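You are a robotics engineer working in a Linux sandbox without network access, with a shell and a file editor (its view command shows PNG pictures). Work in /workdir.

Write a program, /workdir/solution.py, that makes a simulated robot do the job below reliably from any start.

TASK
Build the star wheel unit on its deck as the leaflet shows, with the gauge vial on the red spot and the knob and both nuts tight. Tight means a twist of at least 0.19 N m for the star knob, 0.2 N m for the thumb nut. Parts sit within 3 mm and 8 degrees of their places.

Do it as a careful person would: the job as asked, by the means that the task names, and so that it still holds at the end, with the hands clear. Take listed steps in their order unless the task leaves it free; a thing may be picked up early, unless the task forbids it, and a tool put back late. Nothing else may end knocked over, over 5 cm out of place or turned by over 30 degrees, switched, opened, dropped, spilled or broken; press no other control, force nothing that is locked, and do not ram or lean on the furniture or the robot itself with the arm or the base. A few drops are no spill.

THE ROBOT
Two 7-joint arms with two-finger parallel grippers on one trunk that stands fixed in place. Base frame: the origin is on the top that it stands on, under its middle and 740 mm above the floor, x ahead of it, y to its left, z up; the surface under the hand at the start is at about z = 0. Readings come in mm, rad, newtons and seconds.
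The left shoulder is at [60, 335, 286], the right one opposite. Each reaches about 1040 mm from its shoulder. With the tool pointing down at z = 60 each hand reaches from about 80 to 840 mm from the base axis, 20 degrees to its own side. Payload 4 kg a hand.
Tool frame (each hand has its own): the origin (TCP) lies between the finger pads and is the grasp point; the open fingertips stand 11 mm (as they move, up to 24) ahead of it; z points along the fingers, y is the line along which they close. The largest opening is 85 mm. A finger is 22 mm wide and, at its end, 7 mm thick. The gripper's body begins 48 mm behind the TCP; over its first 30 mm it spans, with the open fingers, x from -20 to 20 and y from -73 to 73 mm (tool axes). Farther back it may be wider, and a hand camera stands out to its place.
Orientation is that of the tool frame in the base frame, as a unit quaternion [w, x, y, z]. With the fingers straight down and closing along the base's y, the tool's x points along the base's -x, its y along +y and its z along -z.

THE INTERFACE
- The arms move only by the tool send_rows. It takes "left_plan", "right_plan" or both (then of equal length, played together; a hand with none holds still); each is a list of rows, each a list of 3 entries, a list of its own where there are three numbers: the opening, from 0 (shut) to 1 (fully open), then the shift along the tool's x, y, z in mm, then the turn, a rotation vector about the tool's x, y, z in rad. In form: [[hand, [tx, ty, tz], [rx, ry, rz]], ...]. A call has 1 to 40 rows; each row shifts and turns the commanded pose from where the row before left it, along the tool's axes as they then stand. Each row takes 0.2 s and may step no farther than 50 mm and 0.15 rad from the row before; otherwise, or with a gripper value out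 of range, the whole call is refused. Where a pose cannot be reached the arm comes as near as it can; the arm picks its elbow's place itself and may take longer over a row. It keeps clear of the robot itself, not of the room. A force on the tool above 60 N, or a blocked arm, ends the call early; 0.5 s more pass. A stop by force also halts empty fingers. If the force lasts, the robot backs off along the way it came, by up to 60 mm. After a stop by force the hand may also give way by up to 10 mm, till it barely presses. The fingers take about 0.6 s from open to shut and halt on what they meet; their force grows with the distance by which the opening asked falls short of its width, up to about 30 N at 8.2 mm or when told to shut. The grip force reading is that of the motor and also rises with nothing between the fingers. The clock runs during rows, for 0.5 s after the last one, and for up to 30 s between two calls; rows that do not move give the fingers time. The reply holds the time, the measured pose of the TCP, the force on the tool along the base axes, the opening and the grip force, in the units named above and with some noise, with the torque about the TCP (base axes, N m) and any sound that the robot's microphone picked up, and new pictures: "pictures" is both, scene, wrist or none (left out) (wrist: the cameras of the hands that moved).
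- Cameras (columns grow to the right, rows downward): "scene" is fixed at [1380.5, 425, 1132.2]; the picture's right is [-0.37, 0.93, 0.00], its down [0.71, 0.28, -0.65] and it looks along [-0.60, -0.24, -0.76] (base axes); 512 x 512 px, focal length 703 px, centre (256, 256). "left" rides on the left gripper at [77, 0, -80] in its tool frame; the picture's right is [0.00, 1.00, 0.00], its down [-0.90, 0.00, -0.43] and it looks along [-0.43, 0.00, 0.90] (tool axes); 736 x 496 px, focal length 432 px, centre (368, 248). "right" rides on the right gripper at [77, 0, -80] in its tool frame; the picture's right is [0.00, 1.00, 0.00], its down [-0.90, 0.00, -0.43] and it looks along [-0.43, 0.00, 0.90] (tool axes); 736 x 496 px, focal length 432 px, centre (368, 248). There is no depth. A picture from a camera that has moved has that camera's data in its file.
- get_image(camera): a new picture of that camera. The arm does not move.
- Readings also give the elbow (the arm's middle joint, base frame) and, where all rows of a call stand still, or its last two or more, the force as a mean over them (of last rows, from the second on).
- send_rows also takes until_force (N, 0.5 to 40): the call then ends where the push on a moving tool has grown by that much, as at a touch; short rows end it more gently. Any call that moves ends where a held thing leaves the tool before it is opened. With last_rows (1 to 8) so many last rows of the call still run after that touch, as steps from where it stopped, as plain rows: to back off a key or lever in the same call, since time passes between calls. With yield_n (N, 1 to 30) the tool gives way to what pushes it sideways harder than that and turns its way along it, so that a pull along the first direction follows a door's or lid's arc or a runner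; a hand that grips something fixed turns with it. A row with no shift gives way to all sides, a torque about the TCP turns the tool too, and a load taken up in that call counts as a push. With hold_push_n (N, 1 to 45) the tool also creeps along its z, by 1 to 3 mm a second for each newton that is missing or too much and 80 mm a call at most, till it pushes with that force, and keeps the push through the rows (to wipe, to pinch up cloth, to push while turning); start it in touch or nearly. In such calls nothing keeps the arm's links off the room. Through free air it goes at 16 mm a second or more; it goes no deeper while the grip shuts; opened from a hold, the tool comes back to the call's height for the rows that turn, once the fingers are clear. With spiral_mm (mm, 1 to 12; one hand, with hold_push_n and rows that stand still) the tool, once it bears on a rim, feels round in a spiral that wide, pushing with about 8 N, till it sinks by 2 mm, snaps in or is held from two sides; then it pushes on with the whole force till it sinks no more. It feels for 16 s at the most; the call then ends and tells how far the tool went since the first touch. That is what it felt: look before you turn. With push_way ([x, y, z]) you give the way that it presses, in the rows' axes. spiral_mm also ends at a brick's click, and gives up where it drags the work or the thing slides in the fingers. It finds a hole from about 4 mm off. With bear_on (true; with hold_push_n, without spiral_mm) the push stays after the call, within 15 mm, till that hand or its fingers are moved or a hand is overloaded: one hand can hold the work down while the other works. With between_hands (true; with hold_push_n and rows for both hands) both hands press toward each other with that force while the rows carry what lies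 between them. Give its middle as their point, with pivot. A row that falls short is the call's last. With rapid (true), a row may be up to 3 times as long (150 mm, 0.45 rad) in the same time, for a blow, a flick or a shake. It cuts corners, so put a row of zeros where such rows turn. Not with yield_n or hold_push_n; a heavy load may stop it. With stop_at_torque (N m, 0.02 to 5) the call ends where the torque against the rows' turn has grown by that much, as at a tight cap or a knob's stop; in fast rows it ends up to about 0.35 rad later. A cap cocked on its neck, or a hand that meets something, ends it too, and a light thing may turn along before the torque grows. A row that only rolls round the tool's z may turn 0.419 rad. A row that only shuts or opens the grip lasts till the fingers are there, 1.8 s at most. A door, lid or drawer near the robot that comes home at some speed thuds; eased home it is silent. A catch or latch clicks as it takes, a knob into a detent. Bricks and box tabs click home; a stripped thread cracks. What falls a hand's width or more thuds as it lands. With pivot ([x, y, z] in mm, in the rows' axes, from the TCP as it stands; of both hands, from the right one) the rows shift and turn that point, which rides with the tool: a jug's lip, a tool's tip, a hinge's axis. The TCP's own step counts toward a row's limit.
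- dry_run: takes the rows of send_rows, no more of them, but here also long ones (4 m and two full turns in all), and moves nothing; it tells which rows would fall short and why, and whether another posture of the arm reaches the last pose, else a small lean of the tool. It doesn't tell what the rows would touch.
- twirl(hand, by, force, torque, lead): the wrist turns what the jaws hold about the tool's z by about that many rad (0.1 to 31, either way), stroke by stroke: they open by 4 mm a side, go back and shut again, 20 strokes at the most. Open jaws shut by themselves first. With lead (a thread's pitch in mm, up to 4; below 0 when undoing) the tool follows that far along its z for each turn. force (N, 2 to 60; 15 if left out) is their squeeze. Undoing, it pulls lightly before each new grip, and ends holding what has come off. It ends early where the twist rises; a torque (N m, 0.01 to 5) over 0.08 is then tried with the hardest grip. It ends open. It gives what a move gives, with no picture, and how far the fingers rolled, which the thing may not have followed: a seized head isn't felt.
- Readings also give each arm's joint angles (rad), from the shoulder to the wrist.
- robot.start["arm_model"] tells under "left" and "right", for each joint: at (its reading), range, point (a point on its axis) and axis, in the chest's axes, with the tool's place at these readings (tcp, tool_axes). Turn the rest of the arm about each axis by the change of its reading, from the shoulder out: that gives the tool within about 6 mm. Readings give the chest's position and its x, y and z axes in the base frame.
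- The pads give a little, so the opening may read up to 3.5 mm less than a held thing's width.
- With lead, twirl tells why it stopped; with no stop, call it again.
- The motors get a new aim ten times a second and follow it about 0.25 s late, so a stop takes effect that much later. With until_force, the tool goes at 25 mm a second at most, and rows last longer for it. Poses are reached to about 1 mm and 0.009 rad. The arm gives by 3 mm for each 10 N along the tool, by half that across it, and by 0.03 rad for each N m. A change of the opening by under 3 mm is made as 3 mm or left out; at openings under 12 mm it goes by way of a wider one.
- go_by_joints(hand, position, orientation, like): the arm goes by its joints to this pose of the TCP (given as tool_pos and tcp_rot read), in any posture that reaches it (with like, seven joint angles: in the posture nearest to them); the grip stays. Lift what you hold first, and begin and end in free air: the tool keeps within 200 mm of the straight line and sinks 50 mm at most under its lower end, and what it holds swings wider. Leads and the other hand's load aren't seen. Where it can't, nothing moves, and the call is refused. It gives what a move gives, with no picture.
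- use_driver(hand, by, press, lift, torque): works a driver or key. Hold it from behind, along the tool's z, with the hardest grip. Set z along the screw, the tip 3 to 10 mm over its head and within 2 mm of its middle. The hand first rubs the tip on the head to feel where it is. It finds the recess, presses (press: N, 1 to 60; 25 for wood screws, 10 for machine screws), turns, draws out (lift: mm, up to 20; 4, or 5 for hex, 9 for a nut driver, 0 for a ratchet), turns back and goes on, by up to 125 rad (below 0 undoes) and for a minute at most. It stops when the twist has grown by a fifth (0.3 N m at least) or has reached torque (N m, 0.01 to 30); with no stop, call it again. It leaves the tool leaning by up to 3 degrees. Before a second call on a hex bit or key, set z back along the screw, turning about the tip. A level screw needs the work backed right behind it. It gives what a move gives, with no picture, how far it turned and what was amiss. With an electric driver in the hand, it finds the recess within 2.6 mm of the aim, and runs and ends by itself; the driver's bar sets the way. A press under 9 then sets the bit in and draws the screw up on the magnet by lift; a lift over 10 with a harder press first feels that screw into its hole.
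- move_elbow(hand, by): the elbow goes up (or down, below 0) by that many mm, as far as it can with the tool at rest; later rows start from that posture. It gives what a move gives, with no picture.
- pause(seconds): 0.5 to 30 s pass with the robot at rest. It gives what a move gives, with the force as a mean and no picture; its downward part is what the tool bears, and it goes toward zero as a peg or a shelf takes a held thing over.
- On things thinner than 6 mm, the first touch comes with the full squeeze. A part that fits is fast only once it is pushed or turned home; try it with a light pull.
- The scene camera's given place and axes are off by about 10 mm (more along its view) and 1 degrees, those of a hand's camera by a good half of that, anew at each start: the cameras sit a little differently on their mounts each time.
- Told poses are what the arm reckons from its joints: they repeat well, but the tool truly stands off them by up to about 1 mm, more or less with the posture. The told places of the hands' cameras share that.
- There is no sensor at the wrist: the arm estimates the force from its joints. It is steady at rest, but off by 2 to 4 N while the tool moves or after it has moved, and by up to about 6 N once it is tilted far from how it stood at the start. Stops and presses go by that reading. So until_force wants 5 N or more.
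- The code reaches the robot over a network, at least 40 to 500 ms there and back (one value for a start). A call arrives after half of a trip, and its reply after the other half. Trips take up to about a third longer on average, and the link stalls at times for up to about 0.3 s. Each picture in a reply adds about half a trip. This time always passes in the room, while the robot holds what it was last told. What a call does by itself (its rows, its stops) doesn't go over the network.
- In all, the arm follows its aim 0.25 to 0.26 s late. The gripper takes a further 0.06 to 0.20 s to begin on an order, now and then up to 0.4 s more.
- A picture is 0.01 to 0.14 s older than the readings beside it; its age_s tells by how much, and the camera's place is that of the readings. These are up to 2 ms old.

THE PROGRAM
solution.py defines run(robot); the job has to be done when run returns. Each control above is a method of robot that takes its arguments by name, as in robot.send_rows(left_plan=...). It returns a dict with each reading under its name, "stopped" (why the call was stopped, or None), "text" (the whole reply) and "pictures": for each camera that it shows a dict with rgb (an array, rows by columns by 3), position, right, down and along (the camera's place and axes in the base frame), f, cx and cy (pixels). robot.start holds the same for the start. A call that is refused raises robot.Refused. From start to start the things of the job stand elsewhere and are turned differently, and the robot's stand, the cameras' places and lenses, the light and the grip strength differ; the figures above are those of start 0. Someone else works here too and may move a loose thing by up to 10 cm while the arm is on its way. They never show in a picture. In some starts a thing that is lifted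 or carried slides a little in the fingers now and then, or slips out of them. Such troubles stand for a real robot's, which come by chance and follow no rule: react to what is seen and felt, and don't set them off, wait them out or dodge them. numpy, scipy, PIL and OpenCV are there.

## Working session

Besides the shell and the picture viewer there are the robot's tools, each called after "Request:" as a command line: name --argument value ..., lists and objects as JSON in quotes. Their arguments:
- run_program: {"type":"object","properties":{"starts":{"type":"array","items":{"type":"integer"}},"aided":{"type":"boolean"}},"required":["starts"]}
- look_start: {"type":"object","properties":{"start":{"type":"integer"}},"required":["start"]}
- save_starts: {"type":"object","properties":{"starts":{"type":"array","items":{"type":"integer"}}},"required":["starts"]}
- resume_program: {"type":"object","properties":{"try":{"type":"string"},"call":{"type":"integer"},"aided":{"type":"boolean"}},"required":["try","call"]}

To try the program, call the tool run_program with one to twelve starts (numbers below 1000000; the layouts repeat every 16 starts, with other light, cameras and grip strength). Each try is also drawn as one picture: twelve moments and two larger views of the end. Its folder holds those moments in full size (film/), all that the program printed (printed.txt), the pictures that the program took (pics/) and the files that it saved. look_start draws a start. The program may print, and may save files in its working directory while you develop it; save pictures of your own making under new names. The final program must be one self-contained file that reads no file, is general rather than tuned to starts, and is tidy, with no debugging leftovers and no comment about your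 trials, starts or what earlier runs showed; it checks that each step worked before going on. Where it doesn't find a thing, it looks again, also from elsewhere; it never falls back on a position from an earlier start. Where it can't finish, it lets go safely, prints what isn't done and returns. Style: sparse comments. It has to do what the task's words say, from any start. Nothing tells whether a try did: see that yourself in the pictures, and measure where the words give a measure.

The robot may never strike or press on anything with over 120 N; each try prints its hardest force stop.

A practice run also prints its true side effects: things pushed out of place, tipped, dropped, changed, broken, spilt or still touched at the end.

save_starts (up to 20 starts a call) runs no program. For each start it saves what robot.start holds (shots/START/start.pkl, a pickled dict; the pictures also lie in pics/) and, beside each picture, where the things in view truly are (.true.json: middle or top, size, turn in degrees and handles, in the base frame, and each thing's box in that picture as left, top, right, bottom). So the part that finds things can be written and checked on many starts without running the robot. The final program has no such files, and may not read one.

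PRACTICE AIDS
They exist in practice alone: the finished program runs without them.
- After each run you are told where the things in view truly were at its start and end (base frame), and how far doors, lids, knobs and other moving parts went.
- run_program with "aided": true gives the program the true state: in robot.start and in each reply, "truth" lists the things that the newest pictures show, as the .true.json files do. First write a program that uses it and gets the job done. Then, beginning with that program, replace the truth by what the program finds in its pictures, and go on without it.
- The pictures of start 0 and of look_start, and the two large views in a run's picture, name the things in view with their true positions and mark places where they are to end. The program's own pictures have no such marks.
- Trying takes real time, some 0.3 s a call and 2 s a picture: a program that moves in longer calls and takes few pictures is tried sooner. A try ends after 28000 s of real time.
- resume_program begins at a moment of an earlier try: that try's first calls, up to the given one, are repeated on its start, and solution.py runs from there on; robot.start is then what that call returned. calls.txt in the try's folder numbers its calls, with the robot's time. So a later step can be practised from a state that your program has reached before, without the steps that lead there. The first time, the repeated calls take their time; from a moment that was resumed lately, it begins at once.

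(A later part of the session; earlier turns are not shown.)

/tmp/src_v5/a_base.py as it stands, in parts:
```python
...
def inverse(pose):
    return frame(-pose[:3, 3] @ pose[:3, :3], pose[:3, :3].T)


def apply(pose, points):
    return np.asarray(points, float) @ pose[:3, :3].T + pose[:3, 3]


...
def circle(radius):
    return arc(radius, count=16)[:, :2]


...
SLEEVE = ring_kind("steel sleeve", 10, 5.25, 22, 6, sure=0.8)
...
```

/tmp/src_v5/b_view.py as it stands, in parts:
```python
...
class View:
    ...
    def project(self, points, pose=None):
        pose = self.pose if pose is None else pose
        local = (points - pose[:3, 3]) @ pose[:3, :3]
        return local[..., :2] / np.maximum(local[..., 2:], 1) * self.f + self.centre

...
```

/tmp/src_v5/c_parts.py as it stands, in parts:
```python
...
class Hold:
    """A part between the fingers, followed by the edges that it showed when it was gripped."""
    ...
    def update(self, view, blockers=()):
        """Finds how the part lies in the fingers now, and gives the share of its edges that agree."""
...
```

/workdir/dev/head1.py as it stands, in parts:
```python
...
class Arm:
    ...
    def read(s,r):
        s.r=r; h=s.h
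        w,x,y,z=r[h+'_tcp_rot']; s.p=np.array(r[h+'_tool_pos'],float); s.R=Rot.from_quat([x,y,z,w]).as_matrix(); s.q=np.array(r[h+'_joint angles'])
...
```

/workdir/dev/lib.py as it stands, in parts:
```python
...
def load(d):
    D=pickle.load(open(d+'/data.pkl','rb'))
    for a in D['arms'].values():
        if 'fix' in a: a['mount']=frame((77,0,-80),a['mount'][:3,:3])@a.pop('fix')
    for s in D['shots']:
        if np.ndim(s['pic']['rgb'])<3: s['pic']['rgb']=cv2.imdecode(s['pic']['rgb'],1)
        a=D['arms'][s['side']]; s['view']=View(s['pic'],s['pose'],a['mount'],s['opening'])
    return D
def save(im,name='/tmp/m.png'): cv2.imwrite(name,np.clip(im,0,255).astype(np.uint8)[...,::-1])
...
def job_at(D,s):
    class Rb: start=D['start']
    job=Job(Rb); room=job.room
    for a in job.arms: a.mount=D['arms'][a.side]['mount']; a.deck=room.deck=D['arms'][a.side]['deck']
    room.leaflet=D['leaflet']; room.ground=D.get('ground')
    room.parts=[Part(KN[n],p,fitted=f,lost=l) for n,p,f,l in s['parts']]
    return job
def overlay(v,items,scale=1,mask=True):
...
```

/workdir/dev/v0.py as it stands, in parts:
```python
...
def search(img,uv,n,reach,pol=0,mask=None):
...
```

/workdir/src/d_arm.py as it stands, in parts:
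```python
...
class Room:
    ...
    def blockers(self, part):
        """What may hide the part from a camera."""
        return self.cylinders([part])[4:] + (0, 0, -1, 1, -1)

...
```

```bash
cd /workdir && sed -n 300,570p src/d_arm.py; cat dev/x_log.py dev/lib.py
```

```text
RIGHTING_TILTS = np.arange(-0.78, 1.1, 0.13)
SIDES = {GUIDE: (PI / 2, PI), KNOB: (0, PI / 7)}        # first heading that suits the outline, and the step to the next
KEYED = {GUIDE: 2 * PI, WHITE: PI / 2, BLUE: PI / 2}    # turn between the ways in which the part fits
ALONG_GUIDE = (0, 0.25, -0.25, 0.45, -0.45)
LIFT = 40.0


def grasp_pose(kind, point, heading, tilt):
    """The tool's pose for holding a part whose grip point stands at point."""
    axes = aim(heading, tilt)
    side = 1 if tilt >= 0 else -1
    corner = axes @ (-11 * side, 0, tip_ahead(kind.width))
    inward = rot_z(heading)[:, 0] * side * 11 * max(0, 1 - abs(tilt) / 0.6)
    return frame(point + UP * kind.grip_z - inward - corner, axes)


def lowest_corner(pose, kind):
    """The height of the fingertips' lowest corner."""
    return apply(pose, [(x, 0, tip_ahead(kind.width)) for x in (-11, 11)])[:, 2].min()


def pinch_pose(part, heading, tilt):
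    """The tool's pose for holding a part that lies on its side or stands on its head."""
    kind, axes = part.kind, aim(heading, tilt)
    pose = frame(part.pinch - axes[:, 2] * (tip_ahead(kind.width) - 6), axes)
    pose = shifted(pose, part.pose[:3, 2] * max(0, kind.grip_z - lowest_corner(inverse(part.pose) @ pose, kind)))
    return shifted(pose, UP * max(0, part.grip_point[2] + 1.8 - lowest_corner(pose, kind)))


def load_spheres(kind, held):
    """Points over the underside and round the top of a part in the hand, as spheres."""
    points = []
    for x, y, radius, bottom, top in kind.solids:
        for r in np.arange(radius, 0, -14):
            rim = arc(r, count=max(4, int(r / 2.5)), centre=(x, y))[:, :2]
            points += [np.c_[rim, np.full(len(rim), z)] for z in ((bottom, top) if r == radius else (bottom,))]
    points = apply(held, np.vstack(points))
    return np.c_[points, np.zeros(len(points))]


@dataclass(eq=False)
class Seat:
    """A place for a part, in the deck's frame, and the height from which it is lowered there."""
    kind: Kind
    pose: np.ndarray
    entry: float
    on_bench: bool = False
    lean: float = 0     # in which the part is set down; None for the one that it had

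    @property
    def rise(self):
        return self.entry - self.pose[2, 3]


def seats_in_order():
    def on_shaft(kind, z):
        return [Seat(kind, flat(z=z), SHAFT_TOP)]

    def on_studs(kind, z):
        return [Seat(kind, flat(*stud, z), STUD_TOP) for stud in STUDS]

    return [on_shaft(COLLAR, 0), on_shaft(WHITE, 10), on_shaft(SPACER, 32), on_shaft(BLUE, 46), on_studs(SLEEVE, 0),
            [Seat(GUIDE, flat(z=22), STUD_TOP)], on_studs(NUT, 34), [Seat(VIAL, flat(*SPOT), 56)],
            on_shaft(DISC, 68), on_shaft(KNOB, 78)]


@dataclass
class Plan:
    arm: Arm
    part: Part
    seat: Seat
    heading: float
    tilt: float
    spare: float            # by how much the opening exceeds the part's width
    along: float = 0        # how far from the middle of its arc the guide is taken
    aside: float = 0        # how far the middle of the pads stands beside the part's
    cost: float = 0
    target: np.ndarray = None

    @property
    def rough(self):
        """Whether a tumbled part is only to be shifted, for which any grasp will do."""
        return self.seat.lean is None and not self.part.upright

    @property
    def opening(self):
        if self.rough:
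            rim = load_spheres(self.part.kind, self.part.pose)[:, :3] - self.part.middle
            return 2 * np.abs(rim @ rot_z(self.heading)[:, 1]).max() + self.spare
        return self.part.kind.width + self.spare

    def grasp(self):
        """The tool's pose on the part as it now stands."""
        return shifted(self.centred_grasp(), self.aside * rot_z(self.heading)[:, 0])

    def centred_grasp(self):
        part, heading = self.part, self.heading
        if self.rough:
            low = np.r_[part.middle[:2], part.grip_point[2] + 4.5 - part.kind.grip_z]
            return grasp_pose(part.kind, low, heading, self.tilt)
        if not part.upright:
            heading += wrap(part.axis_heading - heading, PI) * part.lying
            return pinch_pose(part, heading, self.tilt)
        pose = part.pose @ flat(yaw=self.along)
        if part.kind in SIDES:
            first, step = SIDES[part.kind]
            heading += wrap(yaw_of(pose) + first - heading, step)
        return pose @ grasp_pose(part.kind, (part.kind.grip_x, 0, 0), heading - yaw_of(pose), self.tilt)

    def hover(self):
        grasp = self.grasp()
        return shifted(grasp, UP * (self.part.cylinders()[:, 4].max() + 22 - lowest_corner(grasp, self.part.kind)))


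class Planner:
    """Chooses the hand and the grasp that take a part to a place."""

    def __init__(self, room):
        self.room = room
        self.tried = []

    def repeats(self, grasp):
        """How often about this grasp has been tried."""
        return sum(apart(grasp, other) < 12 and np.linalg.norm(grasp[:3, :3] - other[:3, :3]) < 0.6
                   for other in self.tried)

    def strain(self, arm, poses, opening, part, least, ample):
        """How unwelcome these poses are, by their gaps and joint limits; infinite if they won't do."""
        slack = min(arm.posture(pose)[1] for pose in poses)
        shape = hand_spheres(opening)
        low = apply(poses[0], shape[:, :3])[:, 2] - shape[:, 3]
        if slack < 0 or low[shape[:, 3] > 8].min() < 9 + least:
            return np.inf
        gap = self.room.clearance(arm, poses, shape, [part])
        if gap < least:
            return np.inf
        joints, _, elbow, _ = arm.posture(poses[0])
        cramped = max(0, 1 - self.room.off_wall(elbow) / 400)
        return 2 * max(0, 1 - gap / ample) + 3 * max(0, 0.25 - slack) + 0.1 * joints[6] ** 2 + 2 * cramped

    def pick_strain(self, plan, least=1.0):
        if plan.opening > FULL_OPENING + 0.5:
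            return np.inf
        poses = [plan.grasp(), plan.hover(), shifted(plan.grasp(), UP * LIFT)]
        strain = self.strain(plan.arm, poses, plan.opening, plan.part, least, 14)
        unsure = plan.rough * plan.opening / 10 + 12 * abs(plan.along) + 0.3 * abs(plan.aside)
        return strain + max(1.6 * plan.tilt, -3.5 * plan.tilt) + unsure

    def place_strain(self, arm, part, held, seat, target, least):
        release = target @ inverse(held)
        poses = [shifted(release, UP * z) for z in (3, 3 + seat.rise / 2, seat.rise + 12)]
        crowded = 0
        if seat.on_bench:
            crowded = max(0, 22 - self.room.gaps(load_spheres(part.kind, target), arm, [part]).min())
            if crowded > 14 - least:
                return np.inf
            poses.append(shifted(release, UP * 2 * LIFT))
        elif part.kind.pitch:
            if self.room.off_wall(arm.posture(release)[2]) < LINK_RADIUS + 2.2 * ELBOW_SWING:
                return np.inf
            poses += [poses[0] @ flat(yaw=turn) for turn in (-0.8, 0.8)]
        return self.strain(arm, poses, part.kind.width + 7, part, least, 14 if seat.on_bench else 5) + crowded / 5

    def placing(self, arm, part, held, seat, least=1.0):
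        """The least strain of letting go of a part so held at its seat, and the part's pose there."""
        home = arm.deck @ seat.pose
        if part.kind in KEYED and not seat.on_bench:
            targets = [home @ flat(yaw=turn) for turn in np.arange(0, 6, KEYED[part.kind])]
        elif seat.lean is None:
            centred = shifted(part.pose, -np.r_[part.middle[:2], part.grip_point[2]])
            targets = [home @ flat(yaw=k * PI / 12) @ centred for k in range(24)]
        else:
            spin = -heading_and_tilt(inverse(held))[0]
            targets = [home @ flat(yaw=k * PI / 12) @ resting(part.kind, lean, spin)
                       for lean in {seat.lean, -seat.lean} for k in range(24)]
        return min(((self.place_strain(arm, part, held, seat, target, least), target) for target in targets),
                   key=lambda item: item[0])

    def grasps(self, arm, part, seat, spare):
        kind = part.kind
        tilts = TILTS if seat.on_bench else (0,) if kind.pitch else TILTS[:3] if kind is GUIDE else TILTS
        first, step = SIDES.get(kind, (arm.bearing(part.grip_point) - yaw_of(part.pose), PI / 12))
        first += yaw_of(part.pose)
        aligned = part.lying and seat.lean is not None
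        if not part.upright:
            tilts = TILTS if seat.lean is None else RIGHTING_TILTS
            first, step = part.axis_heading, PI if aligned else PI / 6
        plans = [Plan(arm, part, seat, first + turn + along, tilt, spare, along) for tilt in tilts
                 for turn in np.arange(0, 6.2, step) for along in (ALONG_GUIDE if kind is GUIDE else (0,))]
        if aligned:
            plans = [plan for plan in plans if plan.grasp()[:3, 2] @ part.pose[:3, 2] < 0.05]
        elif seat.on_bench and spare < 10:
            plans += [replace(plan, aside=aside) for plan in plans if abs(plan.tilt) < 0.6 for aside in (-6.5, 6.5)]
        for plan in plans:
            plan.cost = self.pick_strain(plan) + 2 * self.repeats(plan.grasp())
        return [plan for plan in plans if np.isfinite(plan.cost)]

    def direct(self, part, seat, spare=16):
        """The best plan that takes the part straight to the seat, or None."""
        best, known = None, {}
        for plan in sorted((plan for arm in self.room.arms for plan in self.grasps(arm, part, seat, spare)),
                           key=lambda plan: plan.cost):
            if best and plan.cost >= best.cost:
                break
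            held = inverse(plan.grasp()) @ part.pose
            key = plan.arm, plan.tilt, plan.heading if part.kind.period or part.lying else 0
            if key not in known:
                known[key] = self.placing(plan.arm, part, held, seat)
            strain, plan.target = known[key]
            plan.cost += strain
            if plan.cost < (best.cost if best else np.inf):
                if self.room.route(plan.arm, plan.arm.parking, plan.hover(), hand_spheres(plan.opening)):
                    best = plan
        return best

    def free_seats(self, part):
        """Places on the bench within the ground that the parts took up, the freest and nearest first."""
        room, chosen = self.room, []
        places = np.mgrid[-300:301:20, -440:441:20].reshape(2, -1).T.astype(float)
        points = apply(room.deck, np.c_[places, np.full(len(places), -DECK_TOP)])
        inside = np.array([cv2.pointPolygonTest(room.ground, point[:2], True) > -10 for point in points])
        gaps = room.gaps(np.c_[points, np.full(len(points), part.kind.solids[0][2])], None, [part])
        ways = 0.1 * np.hypot(*places.T) + 0.15 * np.linalg.norm(points - part.middle, axis=1)
        for i in np.argsort(ways - np.minimum(gaps, 50)):
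            if inside[i] and gaps[i] > 10 and all(np.linalg.norm(places[i] - other) > 35 for other in chosen):
                chosen.append(places[i])
        return [Seat(part.kind, flat(*place, -DECK_TOP), 15 - DECK_TOP, on_bench=True) for place in chosen]

    def relay(self, part, seat, spare):
        """A plan that puts the part down where a hand can take it on to its seat, or None."""
        for stop in self.free_seats(part):
            plan = self.direct(part, stop, spare)
            if plan and self.direct(Part(part.kind, plan.target), seat):
                return plan
        return None

    def options(self, part, stops, lean):
        """Plans that set the part down at one of these stops, those with the wider opening first."""
        for spare in (16, 8):
            for stop in stops:
                plan = self.direct(part, replace(stop, lean=lean), spare)
                if plan:
                    yield plan

    def righting(self, part):
        """A plan that stands a tumbled part up, or else lays or shifts it to where that can be done."""
        stops = self.free_seats(part)[:48:2]
        for lean in (0 if part.lying else PI / 2, None):
            for plan in self.options(part, stops, lean):
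                after = Part(part.kind, plan.target)
                if not after.lying or any(self.options(after, stops[:5], 0)):
                    return plan
        raise Trouble("no hand can stand the %s up" % part.kind.name)

    def choose(self, seats):
        """The plan for the first of these seats, with the part that suits it best."""
        parts = [part for part in self.room.parts if part.kind is seats[0].kind and not part.fitted]
        for part in parts:
            if not part.upright:
                return self.righting(part)
        options = [[(part, self.direct(part, seat)) for part, seat in zip(order, seats)]
                   for order in permutations(parts)]
        part, plan = min(options, key=lambda option: sum(plan.cost if plan else 20 for _, plan in option))[0]
        seat = seats[0]
        plan = plan or self.direct(part, seat, 8) or self.relay(part, seat, 16) or self.relay(part, seat, 8)
        if plan is None:
            raise Trouble("no hand can take the %s to its place" % part.kind.name)
        return plan


# ======== development overlay: logging only
import pickle, time, traceback
np.set_printoptions(precision=2,suppress=True,linewidth=200)
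def run(robot):
    log=open('log.txt','w'); shots=[]; trace=[]; stack=[]; last=[None]; calls=[0]; now=[0.0]
    def L(*a): print('%6.1f #%d'%(now[0],calls[0]),'  '*len(stack),*a,file=log,flush=True)
    class Spy:
        start=robot.start; Refused=robot.Refused
        def __getattr__(self,n):
            f=getattr(robot,n)
            def g(**k):
                r=f(**k); calls[0]+=1; now[0]=r.get('time_s',now[0])
                if r.get('stopped') and 'twist' not in r['stopped']: L('STOP',n,r['stopped'],{q:v for q,v in k.items() if 'plan' not in q})
                snd=[x for x in r['text'].split('\n') if 'sound' in x or 'hear' in x]
                if snd: L('SOUND',snd)
                if n=='twirl': L('twirl',k['by'],k['torque'],r.get('fingers rolled'),r.get('strokes'),bool(r['stopped']))
                if r.get('truth'): last[0]=r['truth']
                trace.append((calls[0],n,k,{q:v for q,v in r.items() if q not in('text','truth','pictures')}))
                return r
            return g
    def truth(kind,at):
        c=[t for t in last[0] or [] if t['name']==kind.name]
        if not c: return ''
        t=min(c,key=lambda t:np.linalg.norm(np.array(t['centre'])-at)); return 'TRUE %s yaw %s tilt %s'%(t['centre'],t['yaw'],t['tilt'])
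    def mid(kind,pose): return apply(pose,(82.5 if kind is GUIDE else 0,0,kind.height/2))
    def show(x):
        if isinstance(x,Arm): return x.side
        if isinstance(x,tuple) and isinstance(x[0],Part): return show(x[0])
        if isinstance(x,Part): m=mid(x.kind,x.pose); return '%s %s %.0f %s %s'%(x.kind.name,m,np.degrees(yaw_of(x.pose) if x.upright else x.axis_heading),('s%.2f '%x.score if x not in job.room.parts else '')+('' if x.upright else 'LEAN%.0f'%np.degrees(lean_of(x.pose))),truth(x.kind,m))
        if isinstance(x,Plan): return '%s %s head %.2f tilt %.2f spare %d cost %.2f%s'%(x.arm.side,x.part.kind.name,wrap(x.heading),x.tilt,x.spare,x.cost,' RELAY' if x.seat.on_bench else '')
        if isinstance(x,Seat): return 'seat%s'%x.pose[:3,3]
        if isinstance(x,(float,np.floating)): return '%.2f'%x
        if isinstance(x,np.ndarray) and x.shape==(4,4): return str(x[:3,3])
        return '' if x is None or isinstance(x,(list,tuple,View)) or np.ndim(x)>1 else str(x)
    def watch(cls,name,after=None,before=False):
        f=getattr(cls,name)
        def g(self,*a,**k):
            if before: L(name+':',*map(show,a))
            stack.append(name)
            try: r=f(self,*a,**k)
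            except Trouble as e:
                stack.pop(); L(name,'!!',e); raise
            stack.pop()
            if after!=0: L(name,*map(show,a),'->',show(r),after(self,*a) if after else '')
            return r
        setattr(cls,name,g)
    def held(job,arm,*a):
        h=arm.hold
        if not h: return ''
        h.first=getattr(h,'first',h.pose); c=inverse(h.first)@h.pose; m=mid(h.kind,arm.pose@h.pose)
        return 'open %.1f grip %.0f f %s change %s %s at %s %s'%(arm.opening,arm.reply[arm.side+'_grasp_force'],np.round(arm.reply[arm.side+'_ft_force'],1),c[:3,3],np.degrees(Rotation.from_matrix(c[:3,:3]).as_rotvec()),m,truth(h.kind,m))
    watch(Planner,'choose'); watch(Job,'close_look'); watch(Job,'fetch',lambda j,p:held(j,p.arm)); watch(Job,'check_hold',held); watch(Job,'lower',held)
    watch(Job,'confirm'); watch(Job,'centre_on'); watch(Job,'seek',before=True); watch(Job,'inspect'); watch(Job,'put_aside',before=True); watch(Job,'screw_down'); watch(Job,'tighten',before=True); watch(Job,'travel',0); watch(Job,'place',0)
    watch(Job,'take_stock',lambda j:' '.join('%s %.2f'%(p.kind.name.split()[-1],p.score) for p in j.room.parts)); watch(Hold,'update')
    for n in EXTRA_WATCH: watch(Job,n,before=True)
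    def look(arm):
        v=real_look(arm); p=arm.reply['pictures'][arm.side]
        shots.append(dict(tag='/'.join(stack),call=calls[0],side=arm.side,pic=dict(p,rgb=cv2.imencode('.png',np.asarray(p['rgb']))[1]),opening=arm.opening,truth=last[0],
            pose=arm.pose,held=arm.hold and (arm.hold.kind.name,arm.hold.pose),parts=[(q.kind.name,q.pose,q.fitted,q.lost) for q in job.room.parts]))
        return v
    real_look=Arm.look; Arm.look=look
    global LOG; LOG=L
    if RESUME:
        D=pickle.load(open('/workdir/runs/%s/data.pkl'%RESUME[0],'rb')); Spy.start=robot.start=D['start']; calls[0]=RESUME[1]
    job=Job(Spy()); t0=time.time()
    if RESUME:
        r=job.robot.pause(seconds=.5); s=[s for s in D['shots'] if s['call']<=RESUME[1]][-1]; KN={k.name:k for k in STOCK}
        for a in job.arms:
            a.take(r); a.goal=a.pose; a.grip=a.opening; a.mount=D['arms'][a.side]['mount']; a.deck=job.room.deck=D['arms'][a.side]['deck']
            if a.side==s['side']: job.active=a
        job.room.leaflet=D['leaflet']; job.room.ground=D['ground']; job.room.parts=[Part(KN[n],p,fitted=f,lost=l) for n,p,f,l in s['parts']]
    try: DEV_RUN(job)
    except Exception: L(traceback.format_exc()); print(traceback.format_exc()[-600:])
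    finally:
        print('time',now[0],'calls',calls[0],'real %.0f'%(time.time()-t0))
        pickle.dump(dict(shots=shots,trace=trace,arms={a.side:dict(mount=a.mount,deck=a.deck) for a in job.arms},leaflet=job.room.leaflet,ground=job.room.ground,start=robot.start),open('data.pkl','wb'))
EXTRA_WATCH=[]; RESUME=None
def DEV_RUN(job): job.build()
import pickle,time,json,glob,sys
exec(''.join(open(f).read() for f in sorted(glob.glob('/workdir/src/[a-z]_*.py'))))
np.set_printoptions(precision=2,suppress=True,linewidth=170)
KN={k.name:k for k in STOCK}
def from_truth(t):
    k=KN[t['name']]; x,y,_=t['centre']; yaw=np.radians(t['yaw'])
    if k is GUIDE: return Part(k,flat(x,y,0,yaw-PI/2)@flat(-82.5))
    return Part(k,flat(x,y,0,yaw))
def load(d):
    D=pickle.load(open(d+'/data.pkl','rb'))
    for a in D['arms'].values():
        if 'fix' in a: a['mount']=frame((77,0,-80),a['mount'][:3,:3])@a.pop('fix')
    for s in D['shots']:
        if np.ndim(s['pic']['rgb'])<3: s['pic']['rgb']=cv2.imdecode(s['pic']['rgb'],1)
        a=D['arms'][s['side']]; s['view']=View(s['pic'],s['pose'],a['mount'],s['opening'])
    return D
def save(im,name='/tmp/m.png'): cv2.imwrite(name,np.clip(im,0,255).astype(np.uint8)[...,::-1])
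def grid(T,n):
    T=list(T); T+=[np.zeros_like(T[0])]*(-len(T)%n)
    return np.vstack([np.hstack(T[i:i+n]) for i in range(0,len(T),n)])
def hide_fixed(v,deck,leaflet):
    v.hide(apply(deck,[(x,y,z) for x in DECK_BOX[:2] for y in DECK_BOX[2:] for z in (0,-12)]))
    for (x,y),top in [((0,0),SHAFT_TOP)]+[(s,STUD_TOP) for s in STUDS]:
        v.hide(apply(deck,np.vstack([level_edges(arc(9,count=8,centre=(x,y)),z)[:,:3] for z in (0,top)])))
    v.hide(apply(leaflet,[(x,y,z) for x,z in((0,0),(-LEAFLET_RUN,LEAFLET_TOP),(-LEAFLET_DEPTH,0)) for y in(-LEAFLET_HALF,LEAFLET_HALF)]))

def job_at(D,s):
    class Rb: start=D['start']
    job=Job(Rb); room=job.room
    for a in job.arms: a.mount=D['arms'][a.side]['mount']; a.deck=room.deck=D['arms'][a.side]['deck']
    room.leaflet=D['leaflet']; room.ground=D.get('ground')
    room.parts=[Part(KN[n],p,fitted=f,lost=l) for n,p,f,l in s['parts']]
    return job
def overlay(v,items,scale=1,mask=True):
    im=np.asarray(v.image).copy()
    if mask: im[v.open==0]*=.6
    im=cv2.resize(im,None,fx=scale,fy=scale)
    for kind,pose,col in items:
        e=visible_edges(kind,pose,v.eye)
        for p in (v.project(apply(pose,e[:,:3]))+.5)*scale-.5: cv2.circle(im,(int(round(p[0])),int(round(p[1]))),1,col,-1)
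    return im
```

```bash
cd /workdir && grep -n "#2[2-6][0-9] " runs/037_start127/log.txt | cut -c1-260 | head -50; cat src/b_view.py | sed -n 1,140p
```

```text
48: 431.8 #221  put_aside left ->  
49: 431.8 #221  choose  -> left steel sleeve head -1.06 tilt 0.00 spare 16 cost 0.00 
50: 436.1 #223    close_look left steel sleeve [ 370.96 -229.73   10.84] 1  TRUE [370.0, -229.0, 11.0] yaw -13.0 tilt 0 -> 0.06 
51: 440.2 #228    close_look left steel sleeve [ 371.   -229.65   10.84] 1  TRUE [370.0, -229.0, 11.0] yaw -13.0 tilt 0 -> 0.10 
52: 452.5 #240  fetch left steel sleeve head -1.06 tilt 0.00 spare 16 cost 0.00 ->  open 19.9 grip 39 f [-0.6  0.3 -1.8] change [0. 0. 0.] [0. 0. 0.] at [ 371.36 -229.66   51.64] TRUE [370.0, -229.0, 43.0] yaw -11.0 tilt 2
53: 452.5 #240  === NO DROP POSE
54: 452.5 #240  put_aside: left
55: 456.4 #242          update   -> 0.58 
56: 456.4 #242        check_hold left seat[-20. 260. -12.] [ 370.98 -209.75   -0.15] ->  open 19.9 grip 39 f [-1.   0.6 -0.5] change [0. 0. 0.] [0. 0. 0.] at [ 370.98 -210.27   36.44] TRUE [370.0, -210.0, 28.0] yaw -10.0 tilt 2
57: 461.7 #247        STOP send_rows stopped in row 6 (left hand): the force on the tool changed by as much as was asked; the commanded pose now lies on the row's line, as far along as the tool got {'until_force': 8}
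58: 463.5 #248      lower !! the steel sleeve did not go down to its place
59: 463.5 #248    place !! the steel sleeve did not go down to its place
60: 463.5 #248  put_aside !! the steel sleeve did not go down to its place
61: 463.5 #248  === GAVE UP the steel sleeve did not go down to its place
62: 463.5 #248  put_aside: left
63: 468.1 #250          update   -> 0.86 
64: 468.1 #250        check_hold left seat[-100.  200.  -12.] [ 450.85 -149.58   -0.15] ->  open 19.9 grip 40 f [-1.1 -0.1 -0.9] change [ 0.06 -0.02 -7.79] [1.05 0.63 0.  ] at [ 451.41 -149.87   28.05] TRUE [450.0, -149.0, 27.0] yaw 5.0 tilt 2
65: 473.3 #255      lower left seat[-100.  200.  -12.] [ 450.85 -149.58   -0.15] ->  open 19.9 grip 40 f [-2.  0.  6.] change [ 0.06 -0.02 -7.79] [1.05 0.63 0.  ] at [ 451.55 -149.25   11.95] TRUE [450.0, -149.0, 11.0] yaw 5.0 tilt 2
66: 476.6 #258  put_aside left ->  
67: 476.6 #258  choose  -> left thumb nut head -1.25 tilt 0.00 spare 16 cost 0.10 
68: 485.5 #260    close_look left thumb nut [ 254.96 -255.29   12.9 ] 0  TRUE [254.0, -255.0, 13.0] yaw 127.0 tilt 0 -> 0.34 
69: 489.7 #265    close_look left thumb nut [ 255.12 -255.29   12.88] 0  TRUE [254.0, -255.0, 13.0] yaw 127.0 tilt 0 -> 0.17 

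# ---------------------------------------------------------------- pictures

def camera_pose(picture):
    u, _, v = np.linalg.svd(np.array([picture["right"], picture["down"], picture["along"]]).T)
    return frame(picture["position"], u @ v)


def sample(image, pixels):
    shape = pixels.shape[:-1]
    grid = pixels.reshape(shape[0], -1, 2).astype(np.float32)
    values = cv2.remap(image, grid, None, cv2.INTER_LINEAR, borderMode=cv2.BORDER_REPLICATE)
    return values.reshape(shape + image.shape[2:])


class View:
    def __init__(self, picture, tool=None, mount=None, opening=85.0):
        self.image = cv2.GaussianBlur(np.asarray(picture["rgb"], np.float32), (0, 0), 0.6)
        self.f = picture["f"]
        self.centre = np.array([picture["cx"], picture["cy"]]) - 0.5
        self.pose = camera_pose(picture) if tool is None else tool @ mount
        self.tool, self.opening = tool, opening
        self.open = np.ones(self.image.shape[:2], np.uint8)
        self.unmask()
        self.grey = np.maximum(np.median(self.image[::4, ::4][self.open[::4, ::4] > 0], 0), 5)

    @property
    def eye(self):
        return self.pose[:3, 3]

    def unmask(self):
        """Marks all as open to view but the border and the fingers."""
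        self.open[:] = 0
        self.fields = {}
        self.open[3:-3, 3:-3] = 1
        if self.tool is not None:
            tip, half = tip_ahead(self.opening), self.opening / 2
            for side in (-1, 1):
                for wide, inner, outer, front, back in ((11, 0, 7, 2, 44), (8, 5, 13, 10, 49), (17, -10, 36, 40, 64)):
                    box = [(x, side * (half + y), tip - z) for x in (-wide, wide)
                           for y in (inner, outer) for z in (front, back)]
                    self.hide(apply(self.tool, box), 4)

    def hide(self, points, border=0):
        ahead = (points - self.eye) @ self.pose[:3, 2]
        points = points + np.clip(25 - ahead, 0, None)[:, None] * self.pose[:3, 2]
        hull = cv2.convexHull(self.project(points).round().astype(np.int32))
        cv2.fillConvexPoly(self.open, hull, 0)
        self.fields = {}
        if border:
            cv2.polylines(self.open, [hull], True, 0, 2 * border)

    def project(self, points, pose=None):
        pose = self.pose if pose is None else pose
        local = (points - pose[:3, 3]) @ pose[:3, :3]
        return local[..., :2] / np.maximum(local[..., 2:], 1) * self.f + self.centre

    def on_plane(self, pixels, z):
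        rays = np.c_[(np.atleast_2d(pixels) - self.centre) / self.f, np.ones(np.size(pixels) // 2)]
        rays = rays @ self.pose[:3, :3].T
        return self.eye + rays * (z - self.eye[2]) / np.minimum(rays[:, 2:], -1e-3)

    def shows(self, pixels):
        rows, columns = self.open.shape
        return self.open[np.clip(pixels[..., 1], 0, rows - 1).round().astype(int),
                         np.clip(pixels[..., 0], 0, columns - 1).round().astype(int)] > 0

    def shrink_for(self, point, size):
        """How many times to shrink the picture for pixels of about that size at point."""
        return max(1, round(size * self.f / np.linalg.norm(point - self.eye)))

    def directions(self, shrink):
        if shrink not in self.fields:
            image, valid = (cv2.resize(layer, None, fx=1 / shrink, fy=1 / shrink, interpolation=cv2.INTER_AREA)
                            for layer in (self.image, self.open))
            self.fields[shrink] = direction_field(image, valid)
        return self.fields[shrink]

    def plan(self, pose, half, step):
        """The picture as laid onto the x-y plane of pose, and where it is valid."""
        count = int(half / step)
        to_camera = inverse(self.pose) @ pose @ flat(-count * step, -count * step)
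        lens = np.array([[self.f, 0, self.centre[0]], [0, self.f, self.centre[1]], [0, 0, 1]])
        warp = lens @ (to_camera[:3, [0, 1, 3]] * (step, step, 1))
        size, flags = (2 * count + 1,) * 2, cv2.WARP_INVERSE_MAP
        image = self.image
        shrink = step * self.f / max(np.linalg.norm(pose[:3, 3] - self.eye), 50)
        if shrink > 1.4:
            image = cv2.GaussianBlur(image, (0, 0), 0.4 * shrink)
        image = cv2.warpPerspective(image, warp, size, flags=flags | cv2.INTER_LINEAR, borderMode=cv2.BORDER_REPLICATE)
        valid = cv2.warpPerspective(self.open, warp, size, flags=flags | cv2.INTER_NEAREST)
        index = np.arange(size[0])
        valid[warp[2, 0] * index + warp[2, 1] * index[:, None] + warp[2, 2] < 20] = 0
        return image, valid


def direction_field(image, valid):
    """The edges' directions as doubled angles, of length near 1 at any clear edge."""
    image = cv2.GaussianBlur(np.sqrt(image + 10), (0, 0), 0.6)
    gx, gy = cv2.Sobel(image, -1, 1, 0), cv2.Sobel(image, -1, 0, 1)
    total = np.ones((1, 3), np.float32)
    xx, yy, xy = (cv2.transform(a * b, total) for a, b in ((gx, gx), (gy, gy), (gx, gy)))
    grain = np.median((xx + yy)[valid > 0]) if valid.any() else 1.0
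    scale = valid / (xx + yy + np.clip(4 * grain, 0.4, 3.0))
    return ((xx - yy) * scale).astype(np.float32), (2 * xy * scale).astype(np.float32)


def match_outline(directions, outline, step, yaws):
    """For each place in a plan, the best agreement with the outline and the yaw that gives it."""
    best = np.full(directions[0].shape, -1, np.float32)
    best_yaw = np.zeros_like(best)
    half = int(np.hypot(*outline[:, :2].T).max() / step) + 2
    for yaw in yaws:
        turn = rot_z(yaw)[:2, :2]
        cells = (outline[:, :2] @ turn.T / step).round().astype(int) + half
        angles = 2 * (np.arctan2(outline[:, 3], outline[:, 2]) + yaw)
        score = 0
        for part, weights in zip(directions, (np.cos(angles), np.sin(angles))):
            kernel = np.zeros((2 * half + 1,) * 2, np.float32)
            np.add.at(kernel, (cells[:, 1], cells[:, 0]), weights / len(outline))
            score = score + cv2.filter2D(part, -1, kernel, borderType=cv2.BORDER_CONSTANT)
        best_yaw[score > best] = yaw
        best = np.maximum(best, score)
    return best, best_yaw


def best_matches(view, plane, half, step, outline, yaws, count=1, least=0.0, spacing=8):
    """Poses in the plane where the picture shows the outline, the best first, with their scores."""
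    margin = np.hypot(*outline[:, :2].T).max()
    image, valid = view.plan(plane, half + margin, step)
    if not valid.any():
        return []
    left, top, columns, rows = cv2.boundingRect(valid)
    shown = np.s_[top:top + rows, left:left + columns]
    score, yaw = np.zeros((2, *valid.shape), np.float32)
    score[shown], yaw[shown] = match_outline(direction_field(image[shown], valid[shown]), outline, step, yaws)
    middle, inner = len(score) // 2, int(half / step)
    window = (slice(middle - inner, middle + inner + 1),) * 2
    score, yaw = score[window].copy(), yaw[window]
    found = []
```

```bash
cd /workdir && cat > dev/t_hold2.py <<'EOF'
exec(open('/workdir/dev/lib.py').read())
D=load('runs/037_start127')
S=[s for s in D['shots'] if 228<=s['call']<=251]
for s in S: print(s['call'],s['tag'],s['held'] and s['held'][0],s['opening'])
g=[s for s in S if s['tag'].endswith('fetch')][-1]
job=job_at(D,g)
part=min([p for p in job.room.parts if p.kind is SLEEVE],key=lambda p:np.linalg.norm(p.middle-g['pose'][:3,3]))
h=Hold(g['view'],part,0)
print(len(h.edges))
T=[overlay(g['view'],[(SLEEVE,g['view'].tool@h.pose,(255,0,0))])]
import copy
real=fit_part
def fp(*a,**k):
    r=real(*a,**k); print('   fit from',(inverse(a[0][0].tool)@a[2])[:3,3],'to',(inverse(a[0][0].tool)@r[0])[:3,3],'%.2f'%r[1]); return r
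fit_part=fp
for s in S:
    if 'check_hold' in s['tag']:
        hh=copy.copy(h); sh=hh.update(s['view'],job.room.blockers(part)); print(s['call'],sh,(inverse(h.pose)@hh.pose)[:3,3])
        im=np.asarray(s['view'].image).copy()
        for p in s['view'].project(apply(s['view'].tool@hh.pose,h.edges[:,:3])): cv2.circle(im,(int(p[0]),int(p[1])),1,(255,0,0),-1)
        T.append(im)
save(np.hstack([cv2.resize(t[150:420,250:490],None,fx=2,fy=2) for t in T]))
EOF
python3 dev/t_hold2.py
```

```text
228 fetch/close_look None 35.7
239 fetch None 19.9
242 put_aside/place/lower/check_hold steel sleeve 19.9
250 put_aside/place/lower/check_hold steel sleeve 19.9
41
   fit from [-0.27 -0.16 30.56] to [-0.22 -0.14 30.6 ] 0.08
   fit from [-0.27 -0.16 30.56] to [ 0.07 -0.37 31.43] 0.17
   fit from [ 1.05 -0.17 33.46] to [ 0.32 -0.47 33.81] 0.58
242 0.582099356302401 [0. 0. 0.]
   fit from [-0.27 -0.16 30.56] to [-0.35 -0.29 30.5 ] 0.16
   fit from [-0.27 -0.16 30.56] to [-0.56 -0.43 30.62] 0.15
   fit from [-0.53 -0.18 36.5 ] to [-0.23 -0.24 38.35] 0.86
250 0.8643841627167492 [ 0.06 -0.02 -7.79]
```

View /tmp/m.png

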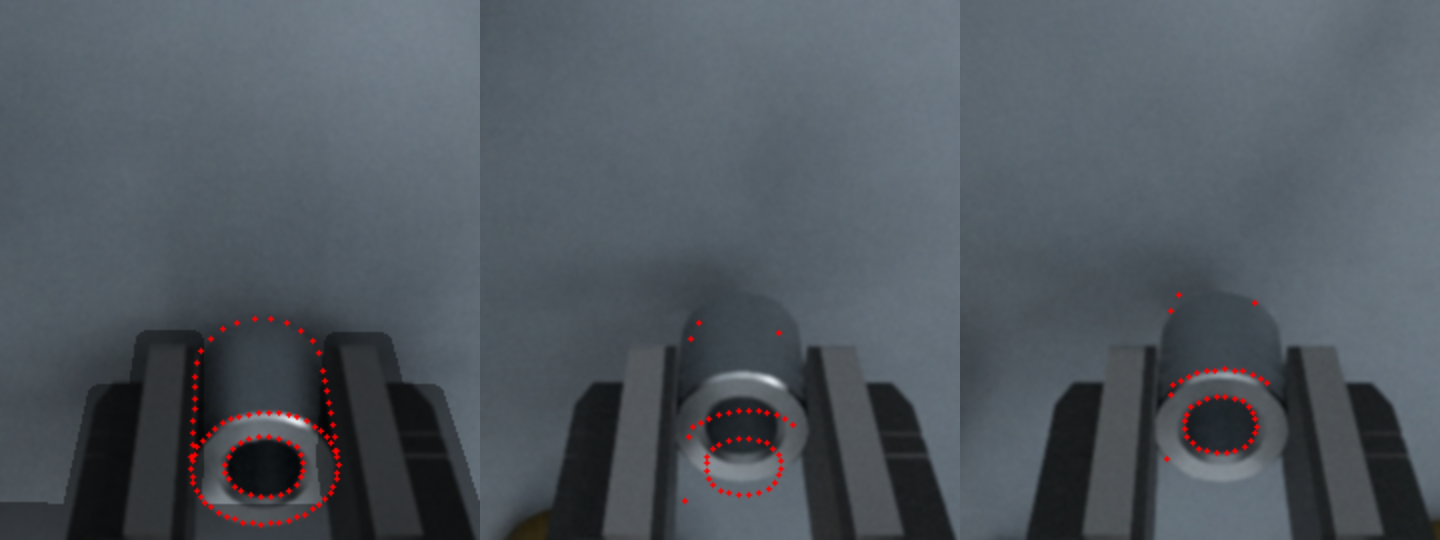

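```bash
cd /workdir && ls dev && grep -l "Hold(" dev/*.py; grep -h "check_hold" runs/0{2,3}*/log.txt | grep -v "change \[0. 0. 0.\]" | awk '{print}' | python3 -c "
import sys,re
n=0
for l in sys.stdin:
    m=re.search(r'change \[([^\]]*)\] \[([^\]]*)\]',l)
    if m:
        v=[float(x) for x in m.group(1).split()]
        if max(map(abs,v))>2: n+=1
print(n)"; for f in runs/0{2,3}*/log.txt; do c=$(grep "update " $f | awk '{if ($NF<0.8 || $(NF)=="") print $(NF)}' | tr '\n' ' '); [ -n "$c" ] && echo $f $c; done | head -70
```

```text
ba0.py
ba1.py
build.sh
ed.py
head0.py
head1.py
insp.pkl
lg.sh
lg2.sh
lg3.sh
lib.py
meas.py
meas2.py
mk_insp.py
samples.pkl
sc.py
t1.py
t2.py
t3.py
t_acc.py
t_after.py
t_askew.py
t_cases.py
t_deck.py
t_dims.py
t_find.py
t_flip.py
t_hard.py
t_hold.py
t_hold2.py
t_hover.py
t_id.py
t_id2.py
t_id3.py
t_id4.py
t_insp.py
t_lying.py
t_mc.py
t_plan.py
t_right.py
t_route.py
t_samp2.py
t_samples.py
t_seek.py
t_tumble.py
t_vial.py
v0.py
x8.npy
x_a.py
x_b.py
x_c.py
x_collect.py
x_d.py
x_data.py
x_drop.py
x_e1.py
x_e2.py
x_flip.py
x_hard.py
x_log.py
x_res.py
x_slip.py
x_spiral.py
x_sync.py
dev/t_acc.py
dev/t_hold.py
dev/t_hold2.py
13
runs/023_start48/log.txt 0.74
runs/023_start51/log.txt 0.69 0.76 0.77 0.77
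runs/023_start62/log.txt 0.74 0.78 0.79
runs/025_start63/log.txt 0.79 0.78 0.74 0.77
runs/025_start65/log.txt 0.71
runs/027_start68/log.txt 0.79 0.66 0.74
runs/027_start72/log.txt 0.75
runs/027_start73/log.txt 0.75 0.79 0.00 0.00 0.78
runs/027_start77/log.txt 0.74
runs/028_start72/log.txt 0.78
runs/029_start66/log.txt 0.75
runs/029_start68/log.txt 0.00
runs/030_start68/log.txt 0.65 0.00 0.77
runs/030_start77/log.txt 0.75 0.74
runs/032_start101/log.txt 0.78
runs/032_start102/log.txt 0.76 0.73 0.67
runs/033_start105/log.txt 0.72 0.79 0.78 0.67
runs/033_start106/log.txt 0.78
runs/033_start108/log.txt 0.00
runs/033_start111/log.txt 0.77
runs/035_start120/log.txt 0.76 0.77 0.76
runs/035_start121/log.txt 0.77
runs/035_start122/log.txt 0.75 0.79 0.78
runs/035_start123/log.txt 0.71 0.78
runs/035_start124/log.txt 0.62 0.77
runs/036_start127/log.txt 0.77 0.00
runs/036_start128/log.txt 0.67 0.79
runs/036_start130/log.txt 0.00
runs/036_start131/log.txt 0.40
runs/037_start126/log.txt 0.76 0.78 0.66
runs/037_start127/log.txt 0.00 0.58
runs/037_start131/log.txt 0.30
```

```bash
cd /workdir && cat > dev/mk_hold.py <<'EOF'
exec(open('/workdir/dev/lib.py').read())
import os
out=[]
for d in sorted(glob.glob('runs/0[23]*')):
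    if int(d[5:8])<23 or not os.path.exists(d+'/data.pkl'): continue
    D=pickle.load(open(d+'/data.pkl','rb'))
    if 'ground' not in D or any(a['deck'] is None for a in D['arms'].values()): continue
    g=None
    for s in D['shots']:
        if s['tag'].endswith('fetch'): g=s; prev=None
        elif 'check_hold' in s['tag'] and g is not None and s['held']:
            out.append(dict(run=d,g=g,s=s,arms=D['arms'],leaflet=D['leaflet'],ground=D['ground']))
    start={k:v for k,v in D['start'].items() if k!='truth'}
print(len(out))
# keep those with some change and a sample of the rest
pickle.dump(dict(cases=out,start=start),open('/tmp/holds.pkl','wb'))
EOF
python3 dev/mk_hold.py; ls -la /tmp/holds.pkl; free -m
```

```text
456
-rw-r--r-- 1 agent agent 382745703 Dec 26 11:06 /tmp/holds.pkl
               total        used        free      shared  buff/cache   available
Mem:            3984         402        1000          13        2828        3582
Swap:              0           0           0
```

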